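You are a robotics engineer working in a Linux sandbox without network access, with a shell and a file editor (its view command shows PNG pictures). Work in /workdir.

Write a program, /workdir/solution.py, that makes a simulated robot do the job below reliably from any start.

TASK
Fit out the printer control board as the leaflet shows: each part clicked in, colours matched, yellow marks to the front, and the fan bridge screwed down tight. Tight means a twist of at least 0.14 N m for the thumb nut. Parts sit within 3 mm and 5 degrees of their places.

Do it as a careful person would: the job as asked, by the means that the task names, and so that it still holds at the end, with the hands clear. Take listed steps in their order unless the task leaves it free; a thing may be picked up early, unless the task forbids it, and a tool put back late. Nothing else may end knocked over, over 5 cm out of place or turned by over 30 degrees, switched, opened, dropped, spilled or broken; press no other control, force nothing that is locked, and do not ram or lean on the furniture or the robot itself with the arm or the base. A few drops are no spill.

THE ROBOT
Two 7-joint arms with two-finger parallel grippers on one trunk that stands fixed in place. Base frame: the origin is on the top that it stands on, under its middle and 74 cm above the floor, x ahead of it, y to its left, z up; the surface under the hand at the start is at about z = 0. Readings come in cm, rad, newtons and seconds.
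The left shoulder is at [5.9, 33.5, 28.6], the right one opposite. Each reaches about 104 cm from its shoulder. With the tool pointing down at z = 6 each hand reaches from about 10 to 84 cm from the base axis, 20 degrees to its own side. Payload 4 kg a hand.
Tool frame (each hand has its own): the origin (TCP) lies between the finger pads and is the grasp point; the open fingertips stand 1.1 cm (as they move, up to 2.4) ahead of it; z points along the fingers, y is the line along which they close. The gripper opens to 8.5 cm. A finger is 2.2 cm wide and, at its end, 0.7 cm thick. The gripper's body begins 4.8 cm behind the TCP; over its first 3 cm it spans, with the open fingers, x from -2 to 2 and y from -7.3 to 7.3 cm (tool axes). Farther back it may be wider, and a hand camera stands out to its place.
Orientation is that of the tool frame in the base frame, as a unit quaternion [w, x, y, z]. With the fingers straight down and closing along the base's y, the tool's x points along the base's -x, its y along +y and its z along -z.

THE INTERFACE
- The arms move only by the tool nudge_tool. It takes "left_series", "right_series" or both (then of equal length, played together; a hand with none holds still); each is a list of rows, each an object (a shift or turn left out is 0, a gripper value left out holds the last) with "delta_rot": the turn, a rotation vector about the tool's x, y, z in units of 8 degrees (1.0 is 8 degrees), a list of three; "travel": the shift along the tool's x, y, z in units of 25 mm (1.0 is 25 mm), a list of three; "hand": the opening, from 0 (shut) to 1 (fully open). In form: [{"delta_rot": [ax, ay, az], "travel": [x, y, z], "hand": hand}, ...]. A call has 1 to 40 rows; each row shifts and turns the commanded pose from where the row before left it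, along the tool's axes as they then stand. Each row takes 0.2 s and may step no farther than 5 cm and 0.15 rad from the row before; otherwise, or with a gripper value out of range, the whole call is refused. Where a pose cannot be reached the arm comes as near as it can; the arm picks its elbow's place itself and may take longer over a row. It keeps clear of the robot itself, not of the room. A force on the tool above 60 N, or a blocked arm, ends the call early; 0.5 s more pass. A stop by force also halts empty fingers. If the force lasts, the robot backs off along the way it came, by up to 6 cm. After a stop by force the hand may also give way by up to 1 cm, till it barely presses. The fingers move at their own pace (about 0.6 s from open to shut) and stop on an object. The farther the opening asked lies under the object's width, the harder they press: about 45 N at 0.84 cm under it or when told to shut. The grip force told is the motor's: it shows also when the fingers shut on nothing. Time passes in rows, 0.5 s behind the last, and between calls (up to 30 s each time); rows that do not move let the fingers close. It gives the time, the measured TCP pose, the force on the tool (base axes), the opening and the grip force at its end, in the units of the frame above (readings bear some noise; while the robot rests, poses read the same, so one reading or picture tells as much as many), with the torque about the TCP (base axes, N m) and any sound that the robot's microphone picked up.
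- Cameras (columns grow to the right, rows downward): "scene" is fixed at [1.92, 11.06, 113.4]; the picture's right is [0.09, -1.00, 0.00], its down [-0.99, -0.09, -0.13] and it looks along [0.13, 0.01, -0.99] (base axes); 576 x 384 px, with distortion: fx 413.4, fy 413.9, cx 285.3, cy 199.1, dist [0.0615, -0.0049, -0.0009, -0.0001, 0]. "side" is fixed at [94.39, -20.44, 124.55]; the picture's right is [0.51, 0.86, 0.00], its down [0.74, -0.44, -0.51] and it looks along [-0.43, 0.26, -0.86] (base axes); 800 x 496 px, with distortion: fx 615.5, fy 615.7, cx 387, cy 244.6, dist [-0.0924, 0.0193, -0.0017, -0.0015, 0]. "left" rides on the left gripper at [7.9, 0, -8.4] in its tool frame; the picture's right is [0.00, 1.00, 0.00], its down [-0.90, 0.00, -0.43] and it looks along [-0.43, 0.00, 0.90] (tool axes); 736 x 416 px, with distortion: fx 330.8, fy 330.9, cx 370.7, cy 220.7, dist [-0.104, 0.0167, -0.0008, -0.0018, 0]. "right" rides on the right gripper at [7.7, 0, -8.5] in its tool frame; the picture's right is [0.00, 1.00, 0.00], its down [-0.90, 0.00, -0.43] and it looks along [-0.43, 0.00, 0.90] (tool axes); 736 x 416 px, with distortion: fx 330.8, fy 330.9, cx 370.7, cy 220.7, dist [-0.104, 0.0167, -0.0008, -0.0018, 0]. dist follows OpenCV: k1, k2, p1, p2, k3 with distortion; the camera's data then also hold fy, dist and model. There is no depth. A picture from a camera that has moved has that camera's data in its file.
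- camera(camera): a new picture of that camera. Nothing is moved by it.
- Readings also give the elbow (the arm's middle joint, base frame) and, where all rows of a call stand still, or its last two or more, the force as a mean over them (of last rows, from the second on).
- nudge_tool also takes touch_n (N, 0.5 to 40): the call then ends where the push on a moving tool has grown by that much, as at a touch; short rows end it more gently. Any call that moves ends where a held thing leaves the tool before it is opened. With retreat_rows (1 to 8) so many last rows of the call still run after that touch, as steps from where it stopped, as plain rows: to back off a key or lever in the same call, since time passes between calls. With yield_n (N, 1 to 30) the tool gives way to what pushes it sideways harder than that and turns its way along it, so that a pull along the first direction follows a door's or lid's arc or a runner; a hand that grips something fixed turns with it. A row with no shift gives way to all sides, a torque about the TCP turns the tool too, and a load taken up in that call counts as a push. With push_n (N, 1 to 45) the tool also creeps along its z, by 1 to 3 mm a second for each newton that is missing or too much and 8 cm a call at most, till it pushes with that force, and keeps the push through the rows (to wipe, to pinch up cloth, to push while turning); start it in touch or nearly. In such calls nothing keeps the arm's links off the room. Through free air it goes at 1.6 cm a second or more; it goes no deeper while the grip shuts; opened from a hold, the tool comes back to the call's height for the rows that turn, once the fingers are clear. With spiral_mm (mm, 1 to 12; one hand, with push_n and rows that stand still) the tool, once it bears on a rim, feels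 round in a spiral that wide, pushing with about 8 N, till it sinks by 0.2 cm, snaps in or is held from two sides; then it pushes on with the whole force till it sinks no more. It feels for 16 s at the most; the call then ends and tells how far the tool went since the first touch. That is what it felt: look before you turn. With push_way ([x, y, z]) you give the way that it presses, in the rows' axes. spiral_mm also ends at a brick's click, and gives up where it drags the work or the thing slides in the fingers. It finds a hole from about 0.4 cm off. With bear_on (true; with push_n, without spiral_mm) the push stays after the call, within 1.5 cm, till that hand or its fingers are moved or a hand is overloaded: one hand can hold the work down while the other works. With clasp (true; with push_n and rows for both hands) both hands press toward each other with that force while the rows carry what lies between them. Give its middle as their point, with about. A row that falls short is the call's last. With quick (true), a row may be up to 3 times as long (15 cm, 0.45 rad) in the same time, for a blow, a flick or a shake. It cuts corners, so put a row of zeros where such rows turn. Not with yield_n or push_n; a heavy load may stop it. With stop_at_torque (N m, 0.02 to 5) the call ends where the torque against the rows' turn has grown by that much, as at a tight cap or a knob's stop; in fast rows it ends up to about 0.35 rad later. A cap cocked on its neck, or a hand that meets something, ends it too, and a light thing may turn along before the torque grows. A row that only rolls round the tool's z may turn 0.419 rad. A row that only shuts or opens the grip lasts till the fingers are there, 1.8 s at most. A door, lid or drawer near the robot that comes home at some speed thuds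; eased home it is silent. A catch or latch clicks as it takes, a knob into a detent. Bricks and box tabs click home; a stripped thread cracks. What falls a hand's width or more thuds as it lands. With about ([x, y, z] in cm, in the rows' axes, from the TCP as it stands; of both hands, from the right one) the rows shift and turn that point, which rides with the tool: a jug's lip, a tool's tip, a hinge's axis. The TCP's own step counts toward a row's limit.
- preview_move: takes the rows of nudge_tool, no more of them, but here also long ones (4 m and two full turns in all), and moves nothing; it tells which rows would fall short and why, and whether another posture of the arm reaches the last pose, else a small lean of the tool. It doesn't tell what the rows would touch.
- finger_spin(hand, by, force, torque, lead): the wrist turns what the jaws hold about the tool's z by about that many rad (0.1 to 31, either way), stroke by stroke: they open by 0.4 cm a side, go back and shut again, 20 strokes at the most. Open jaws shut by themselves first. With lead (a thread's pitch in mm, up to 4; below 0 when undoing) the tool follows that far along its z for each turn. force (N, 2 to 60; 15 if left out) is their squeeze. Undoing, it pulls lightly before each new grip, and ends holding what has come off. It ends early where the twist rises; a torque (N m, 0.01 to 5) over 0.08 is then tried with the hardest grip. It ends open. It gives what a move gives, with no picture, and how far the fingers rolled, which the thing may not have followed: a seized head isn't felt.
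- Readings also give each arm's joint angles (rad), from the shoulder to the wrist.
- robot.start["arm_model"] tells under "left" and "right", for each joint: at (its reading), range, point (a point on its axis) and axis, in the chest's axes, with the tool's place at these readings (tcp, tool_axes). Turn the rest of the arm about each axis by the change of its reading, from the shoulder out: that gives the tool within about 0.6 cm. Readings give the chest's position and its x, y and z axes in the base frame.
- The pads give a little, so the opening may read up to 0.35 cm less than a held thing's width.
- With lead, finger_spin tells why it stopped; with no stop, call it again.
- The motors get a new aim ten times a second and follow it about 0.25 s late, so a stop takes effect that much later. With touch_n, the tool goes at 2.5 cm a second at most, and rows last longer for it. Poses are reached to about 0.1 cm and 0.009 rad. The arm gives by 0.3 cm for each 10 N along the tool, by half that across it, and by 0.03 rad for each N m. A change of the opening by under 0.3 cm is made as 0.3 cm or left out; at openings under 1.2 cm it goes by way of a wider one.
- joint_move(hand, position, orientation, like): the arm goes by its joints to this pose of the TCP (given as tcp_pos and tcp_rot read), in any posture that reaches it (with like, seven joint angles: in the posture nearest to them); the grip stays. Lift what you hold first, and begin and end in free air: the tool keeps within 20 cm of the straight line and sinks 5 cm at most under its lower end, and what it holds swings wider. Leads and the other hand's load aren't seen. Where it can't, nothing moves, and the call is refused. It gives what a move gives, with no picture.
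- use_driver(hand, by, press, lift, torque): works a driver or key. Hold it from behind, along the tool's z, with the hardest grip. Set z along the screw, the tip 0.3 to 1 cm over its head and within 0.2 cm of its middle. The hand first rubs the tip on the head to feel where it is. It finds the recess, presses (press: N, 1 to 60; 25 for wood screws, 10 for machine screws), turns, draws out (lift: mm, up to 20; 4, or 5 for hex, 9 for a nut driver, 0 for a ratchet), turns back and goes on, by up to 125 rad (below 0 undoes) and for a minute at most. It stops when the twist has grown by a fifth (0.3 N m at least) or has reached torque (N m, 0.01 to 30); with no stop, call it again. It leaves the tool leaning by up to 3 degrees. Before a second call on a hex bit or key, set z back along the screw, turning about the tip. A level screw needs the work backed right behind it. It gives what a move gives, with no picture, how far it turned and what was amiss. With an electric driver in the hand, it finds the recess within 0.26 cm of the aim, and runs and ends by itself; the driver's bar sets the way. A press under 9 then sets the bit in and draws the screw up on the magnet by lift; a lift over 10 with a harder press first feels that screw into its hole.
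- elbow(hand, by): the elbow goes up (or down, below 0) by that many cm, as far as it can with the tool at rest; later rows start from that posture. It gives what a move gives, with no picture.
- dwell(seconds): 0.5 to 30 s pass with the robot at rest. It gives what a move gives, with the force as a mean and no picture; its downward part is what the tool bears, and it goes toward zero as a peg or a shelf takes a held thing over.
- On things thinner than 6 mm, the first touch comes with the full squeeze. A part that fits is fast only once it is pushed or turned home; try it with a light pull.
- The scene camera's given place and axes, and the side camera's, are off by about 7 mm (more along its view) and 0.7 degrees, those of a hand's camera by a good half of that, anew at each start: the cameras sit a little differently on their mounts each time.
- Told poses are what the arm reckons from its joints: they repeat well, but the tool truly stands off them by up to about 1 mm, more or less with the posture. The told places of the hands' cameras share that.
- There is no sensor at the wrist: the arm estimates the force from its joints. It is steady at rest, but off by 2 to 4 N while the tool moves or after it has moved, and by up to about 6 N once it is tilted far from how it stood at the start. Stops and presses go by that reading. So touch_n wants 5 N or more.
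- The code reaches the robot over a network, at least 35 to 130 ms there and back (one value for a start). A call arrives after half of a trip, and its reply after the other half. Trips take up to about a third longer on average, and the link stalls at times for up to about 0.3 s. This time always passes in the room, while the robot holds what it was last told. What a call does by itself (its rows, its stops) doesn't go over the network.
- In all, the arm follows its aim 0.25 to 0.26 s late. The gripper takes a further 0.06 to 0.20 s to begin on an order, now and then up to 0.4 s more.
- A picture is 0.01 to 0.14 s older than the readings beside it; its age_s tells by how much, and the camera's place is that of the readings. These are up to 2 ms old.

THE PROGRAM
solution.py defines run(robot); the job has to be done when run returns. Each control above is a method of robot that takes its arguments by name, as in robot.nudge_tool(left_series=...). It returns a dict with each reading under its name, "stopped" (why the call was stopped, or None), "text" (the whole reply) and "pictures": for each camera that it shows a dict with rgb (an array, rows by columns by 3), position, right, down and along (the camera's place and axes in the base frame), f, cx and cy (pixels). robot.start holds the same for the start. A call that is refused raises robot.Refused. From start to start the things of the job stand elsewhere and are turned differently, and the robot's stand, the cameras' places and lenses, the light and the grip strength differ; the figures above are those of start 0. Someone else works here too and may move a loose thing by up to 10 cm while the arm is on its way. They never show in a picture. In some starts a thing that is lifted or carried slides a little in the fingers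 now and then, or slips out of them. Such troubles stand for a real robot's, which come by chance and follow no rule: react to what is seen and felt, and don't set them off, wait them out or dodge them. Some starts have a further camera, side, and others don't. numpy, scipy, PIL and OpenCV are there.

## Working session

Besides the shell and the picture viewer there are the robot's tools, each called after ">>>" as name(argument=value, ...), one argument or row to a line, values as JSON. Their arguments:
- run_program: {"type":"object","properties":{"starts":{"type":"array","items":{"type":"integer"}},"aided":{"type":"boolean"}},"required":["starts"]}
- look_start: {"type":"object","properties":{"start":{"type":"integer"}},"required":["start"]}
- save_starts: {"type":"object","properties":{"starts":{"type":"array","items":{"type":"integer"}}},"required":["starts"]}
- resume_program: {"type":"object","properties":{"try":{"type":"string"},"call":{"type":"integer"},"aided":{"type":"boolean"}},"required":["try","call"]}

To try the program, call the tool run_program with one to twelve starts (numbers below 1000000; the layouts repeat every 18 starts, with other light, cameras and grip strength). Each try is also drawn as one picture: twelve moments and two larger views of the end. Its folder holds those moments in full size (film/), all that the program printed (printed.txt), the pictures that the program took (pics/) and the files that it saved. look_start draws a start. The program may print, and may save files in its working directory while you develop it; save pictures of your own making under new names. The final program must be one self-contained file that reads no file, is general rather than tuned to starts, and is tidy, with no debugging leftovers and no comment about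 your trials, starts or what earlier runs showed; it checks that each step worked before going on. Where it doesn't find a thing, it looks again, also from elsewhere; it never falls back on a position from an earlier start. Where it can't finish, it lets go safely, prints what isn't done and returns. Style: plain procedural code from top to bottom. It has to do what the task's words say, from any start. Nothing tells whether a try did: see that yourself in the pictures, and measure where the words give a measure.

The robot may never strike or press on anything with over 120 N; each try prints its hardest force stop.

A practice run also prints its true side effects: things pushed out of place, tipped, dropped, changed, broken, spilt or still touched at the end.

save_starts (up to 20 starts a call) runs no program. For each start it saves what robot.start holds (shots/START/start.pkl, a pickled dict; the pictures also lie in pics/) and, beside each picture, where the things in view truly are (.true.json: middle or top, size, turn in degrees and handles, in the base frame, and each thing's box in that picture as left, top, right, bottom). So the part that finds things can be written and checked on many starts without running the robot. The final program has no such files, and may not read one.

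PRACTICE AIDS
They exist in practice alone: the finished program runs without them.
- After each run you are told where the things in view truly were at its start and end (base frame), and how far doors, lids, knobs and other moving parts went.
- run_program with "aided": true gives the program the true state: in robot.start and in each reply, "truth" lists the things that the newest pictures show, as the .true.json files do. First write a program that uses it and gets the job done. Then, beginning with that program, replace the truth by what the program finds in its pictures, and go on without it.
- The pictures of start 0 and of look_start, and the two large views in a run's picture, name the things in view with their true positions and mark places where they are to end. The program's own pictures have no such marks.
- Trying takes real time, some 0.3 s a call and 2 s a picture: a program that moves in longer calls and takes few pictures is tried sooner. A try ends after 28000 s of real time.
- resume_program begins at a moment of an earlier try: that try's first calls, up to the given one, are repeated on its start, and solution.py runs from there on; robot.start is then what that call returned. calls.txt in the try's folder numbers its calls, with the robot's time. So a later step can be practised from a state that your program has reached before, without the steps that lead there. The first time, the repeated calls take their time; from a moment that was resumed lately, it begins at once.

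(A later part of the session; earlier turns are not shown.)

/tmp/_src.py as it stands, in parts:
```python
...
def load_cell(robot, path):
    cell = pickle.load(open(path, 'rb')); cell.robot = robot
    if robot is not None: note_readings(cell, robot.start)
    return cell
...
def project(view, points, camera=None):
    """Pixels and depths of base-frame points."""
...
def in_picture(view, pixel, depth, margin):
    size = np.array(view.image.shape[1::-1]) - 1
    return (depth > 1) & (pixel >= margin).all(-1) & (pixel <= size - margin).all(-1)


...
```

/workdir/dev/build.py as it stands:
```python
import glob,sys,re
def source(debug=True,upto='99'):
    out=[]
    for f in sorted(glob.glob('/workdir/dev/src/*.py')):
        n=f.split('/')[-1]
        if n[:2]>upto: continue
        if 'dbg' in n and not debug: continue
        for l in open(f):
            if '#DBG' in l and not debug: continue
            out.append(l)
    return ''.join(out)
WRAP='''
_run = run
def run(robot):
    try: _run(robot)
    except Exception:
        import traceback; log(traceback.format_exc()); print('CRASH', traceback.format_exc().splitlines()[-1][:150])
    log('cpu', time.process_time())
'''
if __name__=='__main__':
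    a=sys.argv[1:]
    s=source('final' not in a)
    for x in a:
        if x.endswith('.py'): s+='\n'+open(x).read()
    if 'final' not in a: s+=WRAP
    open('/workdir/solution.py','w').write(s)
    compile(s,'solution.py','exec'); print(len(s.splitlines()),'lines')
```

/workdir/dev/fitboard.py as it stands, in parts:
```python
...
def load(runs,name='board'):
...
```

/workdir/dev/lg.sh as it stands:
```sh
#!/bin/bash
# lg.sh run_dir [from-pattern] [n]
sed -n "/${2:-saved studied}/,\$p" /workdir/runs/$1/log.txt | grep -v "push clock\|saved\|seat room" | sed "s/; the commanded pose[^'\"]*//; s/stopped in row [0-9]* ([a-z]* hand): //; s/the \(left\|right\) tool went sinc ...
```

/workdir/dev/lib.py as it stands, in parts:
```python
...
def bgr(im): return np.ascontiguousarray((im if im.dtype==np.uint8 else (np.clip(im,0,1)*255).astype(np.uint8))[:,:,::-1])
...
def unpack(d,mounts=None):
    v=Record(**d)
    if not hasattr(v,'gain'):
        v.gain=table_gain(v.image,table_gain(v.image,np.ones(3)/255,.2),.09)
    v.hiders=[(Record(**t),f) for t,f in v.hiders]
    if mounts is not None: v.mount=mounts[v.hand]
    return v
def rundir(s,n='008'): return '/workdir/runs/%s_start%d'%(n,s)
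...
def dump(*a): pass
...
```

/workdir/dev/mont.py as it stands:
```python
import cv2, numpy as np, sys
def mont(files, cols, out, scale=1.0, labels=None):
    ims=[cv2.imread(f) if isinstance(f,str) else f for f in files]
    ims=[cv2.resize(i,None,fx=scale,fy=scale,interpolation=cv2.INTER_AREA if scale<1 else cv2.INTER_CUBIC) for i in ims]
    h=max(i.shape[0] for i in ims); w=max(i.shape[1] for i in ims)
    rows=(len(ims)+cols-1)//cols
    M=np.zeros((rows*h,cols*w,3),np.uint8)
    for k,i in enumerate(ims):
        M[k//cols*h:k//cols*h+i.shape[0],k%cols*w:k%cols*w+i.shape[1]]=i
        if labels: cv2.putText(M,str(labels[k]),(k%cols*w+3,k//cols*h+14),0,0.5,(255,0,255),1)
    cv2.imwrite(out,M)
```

View /tmp/a.png

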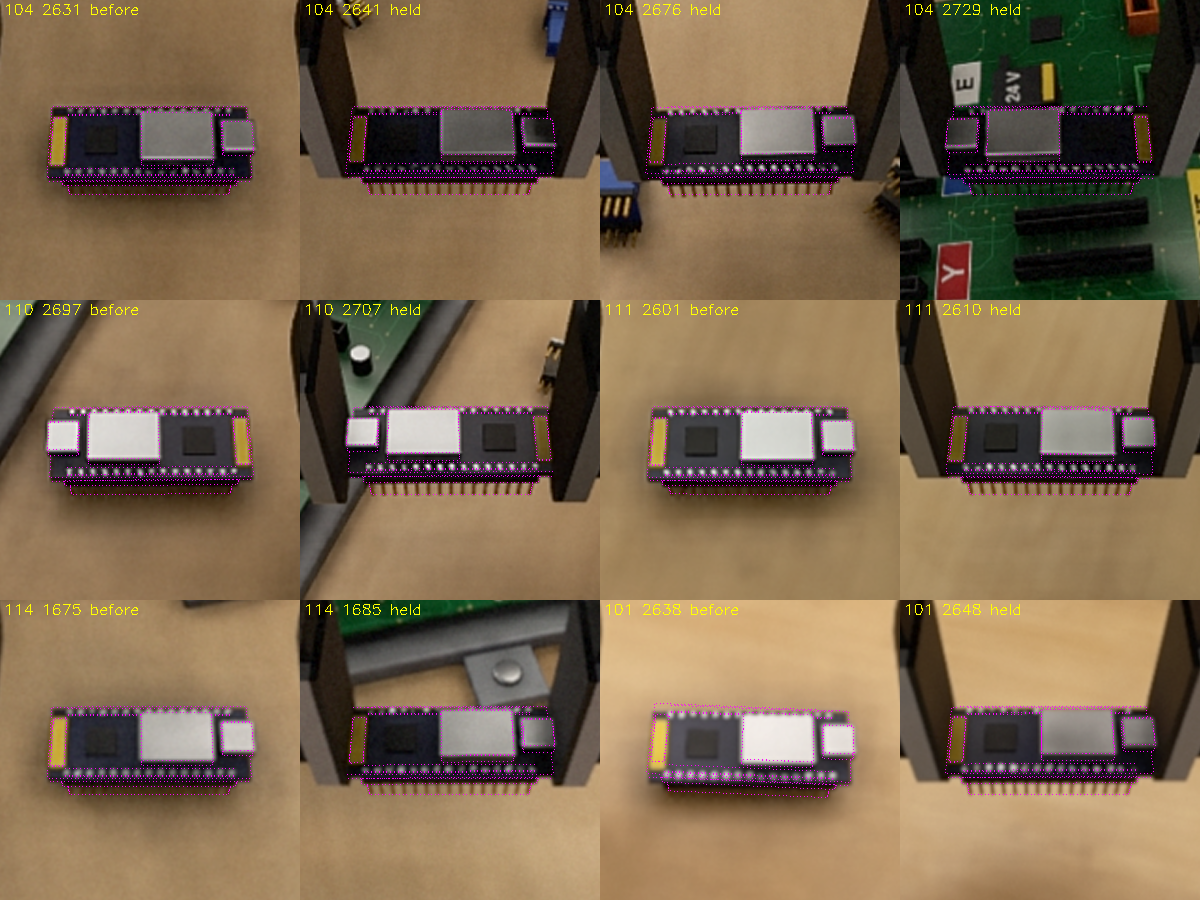

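```bash
cd /workdir/dev; W=170 ./lg.sh 018_start104 "==== red fuse" 60; echo ...; W=170 ./lg.sh 018_start104 "==== green term" 30;  W=170 ./lg.sh 018_start104 "==== right thumb" 12; cat src/35_scene.py
```

```text
[3004] ==== red fuse
[3011] looked left 2 [37.99 13.04 1.22] tilt 58.92 colours 1.18 edges 0.91
[3011] NO PICK
[3011] shove plan 0 []
[3022] looked left 2 [37.82 12.92 1.26] tilt 57.81 colours 1.14 edges 0.92
[3022] NO PICK
[3022] shove plan 0 []
[3032] looked left 2 [37.97 13.03 1.11] tilt 66.76 colours 1.30 edges 0.75
[3032] NO PICK
[3032] shove plan 0 []
[3042] looked left 2 [37.62 13.56 0.97] tilt 34.82 colours 1.05 edges 0.93
[3042] NO PICK
[3042] shove plan 0 []
[3051] looked left 2 [37.56 13.38 1.5 ] tilt 14.88 colours 0.96 edges 0.92
[3051] pick plan left value 7.02 hold 0.39 bite 0.37 direct 4.46 pass 0.00 w 1.91 2.41 lean 13.38 jaw [-1. -0. -0.] way [ 0. 0.11 -0.99] 8
[3064] before grip [ 0.13 -0.13 -0. ] 0.42 0.41
[3069] looked left 2 [37.3 13.45 1.1 ] tilt 72.82 colours 1.21 edges 0.78
[3069] NO PICK
[3069] shove plan 0 []
[3079] looked left 2 [37.72 13.52 0.74] tilt 34.58 colours 0.69 edges 0.86
[3079] NO PICK
[3079] shove plan 0 []
[3090] looked left 2 [37.81 13.16 1.42] tilt 16.24 colours 1.13 edges 0.96
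[3090] pick plan left value 3.24 hold 0.36 bite 0.31 direct 0.00 pass 0.00 w 1.91 2.41 lean 13.00 jaw [1. 0. 0.] way [ 0. -0.17 -0.99] 8
[3099] before grip [ 0.1 -0.23 -0. ] 0.44 0.80
[3105] grip left 0.40 for 1.91
[3113] looked left 2 [37.97 12.8 1.01] tilt 50.53 colours 0.63 edges 0.92
[3113] NO PICK
[3113] shove plan 0 []
[3123] looked left 2 [37.91 12.69 1. ] tilt 49.48 colours 0.46 edges 0.92
[3123] NO PICK
[3123] shove plan 0 []
[3137] looked left 2 [37.87 13.09 1.06] tilt 61.71 colours 0.58 edges 0.73
[3137] NO PICK
[3137] shove plan 0 []
[3147] looked left 2 [37.39 13.71 1.1 ] tilt 69.34 colours 0.63 edges 0.33
[3147] search red fuse [37.87 13.09 1.06]
[3190] candidate red fuse 1.64 [41.42 20.18 1.1 ] 
[3202] looked left 2 [41.06 19.77 1.24] tilt 57.78 colours 0.64 edges 0.82
[3202] NO PICK
[3202] shove plan 0 []
[3218] looked left 2 [41.45 20.13 1.11] tilt 71.47 colours 0.84 edges 0.80
[3218] NO PICK
[3218] shove plan 0 []
[3228] looked left 2 [41.26 20.16 1.18] tilt 70.36 colours 0.51 edges 0.82
[3228] NO PICK
[3228] shove plan 0 []
[3239] looked left 2 [41.12 20.13 1.03] tilt 73.73 colours 0.62 edges 0.95
[3239] NO PICK
[3239] shove plan 0 []
[3250] looked left 2 [40.67 19.72 1.82] tilt 81.87 colours 0.36 edges 0.82
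[3250] pick plan left value 5.68 hold 0.79 bite 1.03 direct 0.00 pass 0.00 w 0.51 1.61 lean 42.23 jaw [ 0. -1. 0.] way [ 0.64 0. -0.77] 8
[3259] before grip [ 0.13 -0.05 -0. ] -0.48 0.30
[3264] looked left 2 [41.01 20.89 1.31] tilt 34.08 colours 0.35 edges 0.35
[3264] search red fuse [40.67 19.72 1.82]
[3288] no route right True [-3.7 4. ]
[3360] search red fuse [40.67 19.72 1.82]
[3453] search red fuse [40.67 19.72 1.82]
[3541] search red fuse [40.67 19.72 1.82]
[3627] search red fuse [40.67 19.72 1.82]
...
[4045] ==== green terminal block
[4045] search green terminal block None
[4128] search green terminal block None
[4204] search green terminal block None
[4282] search green terminal block None
[4358] search green terminal block None
[4435] search green terminal block None
[4511] GAVE UP green terminal block
[4511] ==== left spacer
[4518] no route right True [ 3.77 -1.36]
[4520] looked right 2 [ -2.36 -18.64 1.71] tilt 179.47 colours 2.43 edges 0.54
[4520] pick plan left value 8.21 hold 1.11 bite 2.11 direct 5.00 pass 2.36 w 1.30 2.40 lean 0.53 jaw [0.71 0.71 0. ] way [0. 0. 1.] 8
[4530] no route left True [4. 1.1]
[4542] before grip [ 0.05 -0.13 0. ] 2.30 0.52
[4548] grip left 1.27 for 1.30
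[4550] in hand [-0.01 -0.02 0. ] [ 0.08 -0.19 0. ] colours 1.94 edges 0.70 [3.69 2.97]
[4557] board seen [-0.04 0.04 -0.01] [-0. -0. 0.08] 0.65
[4564] reply {'stopped': "the force on the tool changed by as much as was asked's line, as far along as the tool got"}
[4565] touch at [-0.03 0.07 -0. ]
[4565] sunk to [-0.02 -0.07 -0. ] of 4.75
[4568] in place [ 0.01 -0.01 -0. ] colours 1.58 edges 0.87 True
[4568] ==== right spacer
[4577] looked left 2 [ 8.62 20.09 1.71] tilt 179.47 colours 2.57 edges 0.58
[4577] pick plan right value 7.44 hold 1.12 bite 2.16 direct 4.38 pass 2.28 w 1.30 2.40 lean 13.01 jaw [0.71 0.71 0. ] way [-0.16 0.16 0.98] 8
[4587] no route right True [4. 1.08]
[4588] no route right True [4. 1.1]
[4589] no route right True [4. 1.]
[4590] no route right True [4. 0.11]
[4598] before grip [ 0.06 0.06 -0. ] 1.50 0.64
[4605] grip left 1.27 for 1.30
[4964] ==== right thumb nut
[4964] search right thumb nut None
[5057] search right thumb nut None
[5140] search right thumb nut None
[5222] search right thumb nut None
[5304] search right thumb nut None
[5386] search right thumb nut None
[5469] GAVE UP right thumb nut
[5476] END ['purple stepper driver', 'red stepper driver', 'blue stepper driver', 'white stepper driver', 'red fuse', 'green terminal block', 'right thumb nut']
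[5476] cpu 1188.76


HALF_TURN = np.arange(0, 180, 4) * DEG


def best_level_fit(thing, frames, views, known, lean=pose()):
    """Refine guesses for a thing that stands level by its edges. Gives the best and how well its edges agree."""
    fits = [(None, 0.0)]
    for frame in frames:
        showing = best_views(views, frame[:3, 3], known, 6)
        frame, matches = fit_edges(thing, frame @ lean, showing, (7, 4, 2, 2), 0.4,
                                   FLAT * [1, 1, 0, 0, 0, 0.1] + 1e-5, np.eye(3), known)
        fits.append((frame @ inverse(lean), edge_agreement(matches, frame)))
    return max(fits, key=lambda fit: fit[1])


def find_board(views, evidence_map):
    """The board's pose to about a centimetre, or None."""
    found = [(100, None)]
    for frame in stamp(layer(evidence_map, "board"), BOARD, "board", HALF_TURN, 3):
        frame = shift(z=BOARD_HEIGHT) @ frame
        score = scorer(BOARD, best_views(views, frame[:3, 3], [], 4), frame[:3, 3], 18, [])
        frames, values = climb(score, np.array([frame, half_turned(frame)]), np.zeros(3), FLAT * [1, 1, 0, 0, 0, 0.05], 2)
        found.append((values[0], frames[0]))
    log("board", [round(f[0]) for f in found])  #DBG
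    return max(found, key=lambda f: f[0])[1]


def find_leaflet(views, evidence_map, board):
    """The pose of the leaflet's foot, which stands behind the board and faces it."""
    front = shape([box("vague", 0, 4, 0, 0.5, 42, 8), box("open", 0, 14, 0, 0.5, 48, 12)])
    behind = np.abs(carry(inverse(board), GRID) - 25 * Y).max(2) < 40
    angles = np.arctan2(board[1, 0], board[0, 0]) + np.arange(-12, 13, 1.5) * DEG
    frames = stamp(np.clip(layer(evidence_map, "vague"), -1, 1) * behind, front, "vague", angles, 2)
    return best_level_fit(LEAFLET, [f @ shift(x) for f in frames for x in (-0.8, 0, 0.8)], views, [], LEAFLET_LEAN)


def locate_bridge(thing, views, evidence_map, known):
    """The best fit of the fan bridge, which may lie askew on something, or None."""
    middle, fits = middle_of(thing), []
    for frame in stamp(layer(evidence_map, "teal"), thing, "teal", HALF_TURN, 1):
        views = best_views(views, carry(frame, middle), known, 5)
        closeups = [evidence(view, carry(frame, middle), 13, known) for view in views]
        starts = np.array([frame @ pose(turn(a * X), z * Z) for a in (-0.4, 0, 0.4) for z in (0.2, 1.4)])
        frames = climb(lambda f: region_score(thing, f, closeups)[0], starts, middle, [0.5] * 3 + [0.1, 0.1, 0.05], 3)[0]
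        fits += [judge(thing, *fit_edges(thing, f, views, (5, 3, 2, 2), 0.25, known=known), closeups) for f in frames]
    return max(fits, key=lambda fit: fit.value, default=None)


def leftover(thing, frame, views, known):
    """The area close around a fitted part, in its own usual area, that neither it nor the known things explain."""
    centre, radius = carry(frame, middle_of(thing)), np.linalg.norm(np.subtract(*bounds(thing))) / 2 + 0.9
    areas = [np.clip(evidence(v, centre, radius, known + [(thing, frame)]).gain[:, VAGUE] - 0.5, 0, 1).mean() for v in views]
    return np.median(areas) * 4 * radius ** 2 / surface_of(thing)[2].sum(1).mean()


def worth(thing, fit, views, known):
    """How convincing a fit is as a whole; the real part gets about 2 or more, and it does not float."""
    floats = np.clip(1.5 - room_around(thing, fit.frame, known, True), 0, 1)
    return fit.amount * (0.3 + fit.edges) * max(0.0, 1 - leftover(thing, fit.frame, views, known)) * floats


def find_parts(parts, views, evidence_map, known):
    """Give each of the small parts the best fitting place at which none of the others fits better."""
    found = []
    for thing in {id(p.thing): p.thing for p in parts}.values():
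        main = PAINT_NAMES[thing.paint[0]]
        plain = main in ("white", "navy", "black")
        level = np.maximum(layer(evidence_map, main, "black" if plain else main), 0)
        level = cv2.GaussianBlur(level, (0, 0), 1.2) - 1.3 * cv2.GaussianBlur(level, (0, 0), 4)
        for cell in tops_of(level, 1.5, 12 if plain else 8):
            showing = best_views(views, GRID[cell], known, 3)
            guesses, closeups = search_part(thing, showing, GRID[cell], 0.8, known) if showing else ([], [])
            if guesses and judge(thing, guesses[0], [], closeups).colours > 0.35 and \
                    leftover(thing, guesses[0], showing, known) < 1.2:
                fit = polish(thing, guesses[0], showing, closeups, known)
                doubts = sum(np.linalg.norm(carry(fit.frame, middle_of(thing)) - place) < 1.5
                             for part in parts if part.thing is thing for place in part.ruled_out)
                found.append((worth(thing, fit, showing, known) * 0.6 ** doubts, thing, fit.frame))
    for value, thing, frame in sorted(found, key=lambda f: -f[0]):
        waiting = [p for p in parts if p.thing is thing and p.frame is None]
        taken = any(np.linalg.norm(centre_of(p) - carry(frame, middle_of(thing))) < 1.1
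                    for p in parts if p.frame is not None)
        log("   candidate", [p.name for p in parts if p.thing is thing][0], value, carry(frame, middle_of(thing)), "" if waiting and not taken else "spare") if value > 1.5 and not taken else None  #DBG
        if waiting and not taken and value > 1.5:
            waiting[0].frame = frame


def centre_of(part):
    return carry(part.frame, middle_of(part.thing))


def find_clutter(views, evidence_map, known):
    """Whatever else stands on the table, as columns as high as no view sees the table through them."""
    foreign = layer(evidence_map, "vague") > 0.5
    for thing, frame in known:
        foreign[foreign] = distance_to(thing, carry(inverse(frame), GRID[foreign])) > 1.2
    heights = np.zeros(foreign.shape, np.float32)
    if foreign.any():
        columns = GRID[foreign][:, None] + np.outer(np.arange(0, 28, 1.5), Z)
        solid = np.ones(columns.shape[:2], bool)
        for view in views:
            pixel, depth = project(view, columns)
            odds = paint_odds(sample(view.image, pixel) * view.gain)
            solid &= ~(in_picture(view, pixel, depth, 1) & (odds[..., WOOD] > 2 * odds[..., VAGUE]))
        heights[foreign] = 1.5 * solid.cumprod(1).sum(1)
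    heights *= cv2.morphologyEx(np.sign(heights), cv2.MORPH_OPEN, np.ones((3, 3)))
    heights, places = cv2.dilate(heights, np.ones((3, 3)))[1::3, 1::3], GRID[1::3, 1::3]
    count, labels = cv2.connectedComponents((heights > 0).astype(np.uint8))
    return [(shape([box("vague", x, y, 0, height + 0.8, 1.5, 1.5)
                    for (x, y, _), height in zip(places[labels == k], heights[labels == k])]), pose())
            for k in range(1, count)]
```

```bash
cd /workdir/dev; W=170 ./lg.sh 018_start104 "" 60 | sed '/==== purple/,$d'; ls ../runs/018_start104 ../runs/018_start104/pics | head -40; cat src/50_look.py src/19_table.py
```

```text
../runs/018_start104:
after_0.pkl
after_1.pkl
after_10.pkl
after_11.pkl
after_12.pkl
after_13.pkl
after_14.pkl
after_2.pkl
after_3.pkl
after_4.pkl
after_5.pkl
after_6.pkl
after_7.pkl
after_8.pkl
after_9.pkl
calls.txt
dump.pkl
film
film.png
log.txt
pics
printed.txt
solution.py
studied.pkl

../runs/018_start104/pics:
000_left.json
000_left.png
000_right.json
000_right.png
000_scene.json
000_scene.png
000_side.json
000_side.png
006_left.json
006_left.png
009_left.json
009_left.png
013_left.json


# ---------------------------------------------------------------- looking

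SURVEY = [(38, 16), (13, 16), (16, 52), (46, 50), (36, 36)]
SECOND_SURVEY = [(26, 2), (4, 14), (6, 48), (28, 58), (54, 32), (24, 26)]


def take_view(cell, hand):
    view = make_view(note_readings(cell, cell.robot.camera(camera=hand.name))["pictures"][hand.name], hand.mount)
    usual = np.median(hand.gains, 0) if hand.gains else table_gain(view.image, np.ones(3) / 255, 0.2)
    view.gain, other = table_gain(view.image, usual, 0.09), other_of(cell, hand)
    hand.gains.append(view.gain)
    view.tool = hand.tool = view.told @ inverse(hand.camera)
    view.hand = hand.name
    view.hiders = [(finger_shape(h.gap), h.tool) for h in (hand, other)] + arm_shapes(hand)[:2] + arm_shapes(other)
    view.gap = hand.gap; view.tag = getattr(cell, "tag", None); dump("view", dict(packview(view), truth=getattr(cell, "truth", None)))  #DBG
    return view


def aim_camera(hand, point, distance, rots):
    """Tool poses with the given orientations that put a point on the camera's axis."""
    return pose(rots, point - (rots @ (hand.camera[:3, 3] + distance * hand.camera[:3, 2])))


def leaning(rolls, leans):
    """Orientations of a tool that points down, turned about the vertical and leaning about its own y."""
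    return np.array([turn(roll * Z) @ DOWN @ turn(lean * Y) for roll in rolls for lean in leans])


def survey(cell, spots):
    """Pictures from high above the spots, each hand on its own side."""
    views = []
    cell.tag = "survey"  #DBG
    for hand in cell.hands:
        for x, y in spots:
            targets = aim_camera(hand, np.array([x, hand.side * y, 0.0]), 42, leaning([0, np.pi], [25 * DEG]))
            go_to_best(cell, [(hand, targets, 0)])
            views.append(take_view(cell, hand))
    return views


def map_of(cell, views, margin=-1.0):
    return table_map(views, known_things(cell)) * (within_table(cell.table, GRID) > margin)[..., None]


def inspect_board(cell, board):
    """Close pictures of the board from three sides with each hand."""
    views = []
    cell.tag = "board"  #DBG
    for hand in cell.hands:
        for roll, lean in ((0, 0), (90, 15), (-90, -5)):
            rolls = np.arctan2(board[1, 1], board[0, 1]) + roll * DEG + np.array([0, 0.3, -0.3])
            if go_to_best(cell, [(hand, aim_camera(hand, board[:3, 3], 21, leaning(rolls, [lean * DEG])), [0, 1, 1])])[0]:
                views.append(take_view(cell, hand))
    return views


def find_furniture(cell, views):
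    """Add the leaflet, the parts holder, the fan bridge and its rest to what is known."""
    foot, agreement = find_leaflet(views, map_of(cell, views, 0.0), cell.board)
    cell.furniture.update(leaflet=(LEAFLET, foot @ LEAFLET_LEAN), foot=(LEAFLET_FOOT, foot), edge=beyond_table(cell.table))
    evidence_map = map_of(cell, views, 0.0)
    log("leaflet", agreement, foot[:3, 3])  #DBG
    frames = stamp(layer(evidence_map, "white"), HOLDER, "white", HALF_TURN, 3)
    frame, agreement = best_level_fit(HOLDER, frames + [half_turned(f) for f in frames], views, known_things(cell))
    if agreement > 0.3:
        cell.furniture["holder"] = HOLDER, frame
    log("holder", agreement, frame[:3, 3])  #DBG
    bridge = part_named(cell, "fan bridge")
    fit = locate_bridge(bridge.thing, views, evidence_map, known_things(cell))
    if fit and fit.colours > 1:
        bridge.frame = fit.frame
        near = np.linalg.norm(GRID - fit.frame[:3, 3], axis=2) < 25
        frames = stamp(layer(evidence_map, "pale") * near, REST, "pale", HALF_TURN, 2)
        frames.append(pose(turn(np.arctan2(fit.frame[1, 0], fit.frame[0, 0]) * Z), fit.frame[:3, 3] * [1, 1, 0]))
        frames = [frame @ shift(x) for frame in frames for x in (-1.2, 0, 1.2)]
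        frame, agreement = best_level_fit(REST, frames, views, known_things(cell))
        if agreement > 0.18:
            cell.furniture["rest"] = REST, frame
        log("bridge", fit.colours, fit.edges, fit.frame[:3, 3], "rest", agreement, frame[:3, 3])  #DBG


def part_named(cell, name):
    return next(part for part in cell.parts if part.name == name)


def find_missing(cell, views):
    """Look in the views for every part whose place is not known."""
    evidence_map, bridge = map_of(cell, views), part_named(cell, "fan bridge")
    if bridge.frame is None:
        fit = locate_bridge(bridge.thing, views, evidence_map, known_things(cell))
        bridge.frame = fit.frame if fit and fit.colours > 1 else None
    find_parts([p for p in cell.parts if p.frame is None and p is not bridge], views, evidence_map, known_things(cell))


def note_clutter(cell, views):
    cell.clutter = find_clutter(views, map_of(cell, views, 2.0), known_things(cell))
    log("clutter", [np.r_[bounds(t)[0][:2], bounds(t)[1]].round().astype(int).tolist() for t, _ in cell.clutter])  #DBG


def study_table(cell):
    """Find the board and all else on the table, and set the cameras right. False if there is no board."""
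    views = []
    for spots in (SURVEY, SECOND_SURVEY):
        views += survey(cell, spots)
        evidence_map = table_map(views, known_things(cell))
        cell.table = table_outline(evidence_map)
        board = find_board(views, evidence_map * (within_table(cell.table, GRID) > 0)[..., None])
        if board is not None:
            break
    else:
        return False
    cell.furniture["board"] = BOARD, board
    note_clutter(cell, views)
    foot = find_leaflet(views, evidence_map, board)[0]
    cell.clutter += [(LEAFLET, foot @ shift(y=-2) @ LEAFLET_LEAN), (LEAFLET_FOOT, foot)]
    cell.board = calibrate(cell.hands, views + inspect_board(cell, board), board)
    cell.furniture["board"] = BOARD, cell.board
    find_furniture(cell, views)
    find_missing(cell, views)
    if any(part.frame is None for part in cell.parts):
        views += survey(cell, SECOND_SURVEY)
        find_missing(cell, views)
    note_clutter(cell, views)
    return True


def look_at(cell, point, distances):
    """Two close views of a point, taken side by side, and the hand that took them.

    The more setbacks there have been, the more it varies from where it looks."""
    options, things = [], obstacles(cell)
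    for hand in cell.hands:
        balls = hand_balls(hand.gap)
        for distance, charge in zip(distances, (0, 4, 8)):
            targets = aim_camera(hand, point, distance, leaning(np.arange(8) * np.pi / 4, np.array([0, 15, -15]) * DEG))
            free = np.minimum(*(room_clearance(things, carry(targets @ shift(y=y), balls[:, :3]), balls[:, 3])
                                for y in (-5.5, 5.5))) > 1.5
            if free.any():
                costs = charge + (hand.side * point[1] < -5) * 3 + cell.random.uniform(0, cell.setbacks, free.sum())
                options.append((hand, targets[free] @ shift(y=-5.5), costs))
    hand, target = go_to_best(cell, options)
    if hand is None:
        return None, []
    views = [take_view(cell, hand)]
    for step in (shift(y=11), shift(y=-7, z=-3), shift(x=6, z=-3)):
        if len(views) == 1 and go_near(cell, hand, target @ step):
            views.append(take_view(cell, hand))
    return hand, views


def search_for(cell, part):
    """Look for a part that is not where it was: around that place first, then all over the table."""
    log("   search", part.name, part.last_place)  #DBG
    views = []
    if part.last_place is not None:
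        views += look_at(cell, part.last_place, (28, 35, 42))[1]
    for spots in ([], SURVEY, SECOND_SURVEY):
        views += survey(cell, spots)
        if views:
            find_missing(cell, views)
        if part.frame is not None:
            return


# ---------------------------------------------------------------- what things look like

# Each paint in four tones from shade to glare: red, green, blue and its two spreads in hue (per cent).
PAINTS = {
    "wood": ((98, 74, 45, 3, 6), (130, 101, 65, 3, 5), (174, 140, 95, 3, 3), (197, 168, 120, 3, 3)),
    "black": ((2, 1, 1, 16, 6), (12, 10, 8, 16, 16), (31, 27, 25, 10, 15), (72, 66, 61, 9, 21)),
    "white": ((94, 89, 80, 5, 5), (140, 137, 128, 5, 5), (208, 211, 207, 5, 5), (230, 238, 239, 5, 5)),
    "metal": ((75, 72, 68, 7, 10), (113, 113, 112, 5, 5), (186, 186, 184, 5, 5), (247, 262, 277, 5, 5)),
    "grey": ((49, 47, 44, 5, 5), (62, 62, 60, 5, 5), (83, 84, 85, 5, 5), (119, 119, 119, 5, 5)),
    "board": ((4, 41, 11, 15, 7), (10, 58, 22, 17, 7), (32, 77, 41, 14, 7), (164, 188, 174, 6, 5)),
    "yellow": ((76, 49, 8, 8, 31), (117, 86, 24, 5, 26), (222, 198, 70, 5, 11), (248, 224, 92, 5, 6)),
    "brass": ((73, 40, 3, 9, 28), (104, 71, 15, 9, 22), (177, 135, 43, 5, 10), (261, 242, 112, 5, 11)),
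    "red": ((41, 3, 2, 21, 11), (83, 16, 12, 34, 16), (145, 41, 39, 19, 7), (202, 104, 101, 15, 7)),
    "blue": ((5, 8, 30, 18, 19), (18, 28, 63, 31, 27), (45, 68, 131, 15, 12), (92, 111, 172, 6, 7)),
    "purple": ((14, 4, 16, 13, 20), (37, 17, 47, 11, 29), (77, 49, 110, 8, 17), (117, 93, 140, 5, 9)),
    "green": ((9, 32, 4, 36, 18), (21, 63, 22, 33, 9), (49, 119, 56, 11, 6), (71, 142, 78, 7, 5)),
    "orange": ((80, 23, 3, 9, 15), (116, 43, 9, 6, 13), (169, 80, 33, 5, 15), (215, 124, 67, 5, 6)),
    "teal": ((27, 82, 81, 23, 5), (34, 99, 99, 18, 5), (50, 120, 118, 10, 5), (68, 138, 136, 7, 5)),
    "navy": ((11, 11, 17, 9, 14), (19, 20, 28, 5, 15), (38, 37, 45, 6, 12), (79, 78, 85, 5, 20)),
    "pale": ((72, 49, 21, 3, 6), (111, 87, 54, 3, 6), (185, 159, 111, 3, 3), (211, 189, 139, 3, 3)),
    "paper": ((71, 68, 56, 8, 6), (112, 105, 92, 6, 5), (175, 164, 148, 5, 5), (194, 189, 178, 5, 5)),
    "hole": ((6, 0, 0, 19, 5), (17, 3, 1, 33, 11), (41, 9, 1, 37, 25), (63, 55, 51, 17, 20)),
    "pins": ((29, 13, 2, 15, 17), (56, 36, 13, 6, 25), (118, 88, 42, 5, 18), (218, 190, 107, 5, 9)),
}
```

```bash
cd /workdir/dev; export OMP_NUM_THREADS=1; head -40 ../runs/018_start104/log.txt | cut -c1-260; cat > /tmp/q.py <<'EOF'
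import sys; sys.path.insert(0,'/workdir/dev')
from lib import *
cell=load_cell(None,rundir(104,'018')+'/studied.pkl')
V=[]
with open(rundir(104,'018')+'/dump.pkl','rb') as f:
    while True:
        nm,c,d=pickle.load(f)
        if c>166: break
        if nm=='view': V.append(unpack(d,{h.name:h.mount for h in cell.hands}))
V=[v for v in V if v.tag=='survey']
print(len(V), cell.table)
ims=[]
for v in V:
    im=bgr(v.image).copy()
    for p in [(19.6,-2.3,.8),(10.5,2.8,1),(14.1,7,1)]:
        px,d=project(v,np.array([p]))
        if in_picture(v,px,d,0)[0]: cv2.circle(im,tuple(px[0].astype(int).tolist()),16,(255,0,255),1)
    ims.append(im)
mont([ims[k] for k in (1,6,10,11,16,17)],2,'/tmp/a.png',1)
EOF
python3 /tmp/q.py
```

```text
[  37|  72] board [100, 531, -161, -103]
[  37|  79] clutter [[12, -22, 29, -4, 7], [32, -23, 69, 17, 29], [2, -14, 23, 5, 13], [-3, -11, 0, -8, 4], [33, 28, 36, 31, 2], [51, 31, 54, 34, 2]]
[  81| 228] calibrate 13 14 8 [ 0.12  0.07  0.12  0.   -0.   -0.   -0.03 -0.11 -0.12 -0.01  0.   -0.    0.04  0.04  0.    0.   -0.    0.02] [0.4, 0.3, 0.5, 0.5, 0.4, 0.8, 1.4, 0.5, 0.7, 0.3, 0.4, 0.3, 0.4] [1.2, 0.8, 0.9, 0.7, 0.7, 0.9, 0.9, 0.7]
[  81| 257] leaflet 0.70 [47.2   4.09  0.  ]
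[  81| 275] holder 0.81 [ 40.63 -13.6    0.  ]
[  81| 352] bridge 3.30 0.78 [ 20.76 -12.35   1.38] rest 0.35 [ 20.77 -12.35  -0.  ]
[  81| 716]    candidate processor module 15.06 [52.73 32.13  0.65] 
[  81| 716]    candidate relay 13.17 [34.86 29.78  0.79] 
[  81| 716]    candidate orange terminal block 9.63 [ 25.87 -25.36   0.7 ] 
[  81| 716]    candidate left thumb nut 8.58 [-1.   -9.9   0.66] 
[  81| 716]    candidate left spacer 7.37 [ -2.41 -18.69   1.71] 
[  81| 716]    candidate blue stepper driver 7.19 [51.18 56.19  0.71] 
[  81| 716]    candidate left spacer 6.86 [ 8.66 20.14  1.71] 
[  81| 716]    candidate white stepper driver 6.71 [43.88 46.91  0.71] 
[  81| 716]    candidate purple stepper driver 6.48 [59.23 29.21  1.15] 
[  81| 716]    candidate red stepper driver 6.21 [50.76 21.04  0.71] 
[  81| 716]    candidate blue fuse 5.84 [ 33.48 -22.85   0.21] 
[  81| 716]    candidate white stepper driver 4.17 [ 7.63 28.91  3.03] spare
[  81| 716]    candidate white stepper driver 2.95 [ 9.52 35.78  2.14] spare
[  81| 716]    candidate white stepper driver 2.93 [ 9.59 30.63  2.13] spare
[  81| 716]    candidate left spacer 2.87 [-3.45 31.1   0.66] spare
[  81| 716]    candidate red stepper driver 1.84 [40.68 20.04  0.8 ] spare
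[  81| 716]    candidate red fuse 1.74 [37.97 12.99  1.34] 
[ 166| 837] clutter [[3, -14, 23, 7, 10]]
[ 166| 837] saved studied calls 0
[ 166| 837] ==== purple stepper driver
[ 183| 872]    looked left 2 [59.63 29.22  0.71] tilt 103.09 colours 2.51 edges 0.82
[ 183| 876]    pick plan left value 3.84 hold 0.87 bite 0.95 direct 0.00 pass -0.00 w 1.20 2.30 lean 0.00 jaw [-0. -1. -0.] way [-0.97  0.    0.23] 8
[ 193| 885]    before grip [ 0.01 -0.01  0.  ] 2.26 0.93
[ 199| 890]    grip left 1.20 for 1.20
[ 201| 895]    in hand [ 0.05 -0.01 -0.  ] [-0.08 -0.02  0.1 ] colours 1.13 edges 0.88 [3.15 2.25]
[ 201| 897]    hand-over plan bite [] w [] [] 0
[ 208| 904]    set down [52.54 15.75  0.66]
[ 216| 928]    looked left 2 [52.59 15.65  0.71] tilt 103.09 colours 2.23 edges 0.80
[ 216| 931]    pick plan left value 3.87 hold 0.87 bite 0.95 direct 0.00 pass -0.00 w 1.20 2.30 lean 0.00 jaw [-0. -1. -0.] way [-0.97  0.    0.23] 8
[ 223| 939]    before grip [ 0.02 -0.   -0.  ] 2.24 0.80
[ 228| 943]    grip left 1.20 for 1.20
[ 231| 948]    in hand [-0.01 -0.02 -0.01] [-0.1  -0.    0.14] colours 1.02 edges 0.86 [3.01 2.25]
[ 231| 950]    hand-over plan bite [] w [] [] 0
[ 236| 956]    set down [52.57 15.69  0.65]
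21 (array([63.109, 39.421]), array([[ 0.707, -0.707,  0.   , 37.5  ],
       [ 0.707,  0.707,  0.   , 15.75 ],
       [ 0.   ,  0.   ,  1.   ,  0.   ],
       [ 0.   ,  0.   ,  0.   ,  1.   ]]))
```

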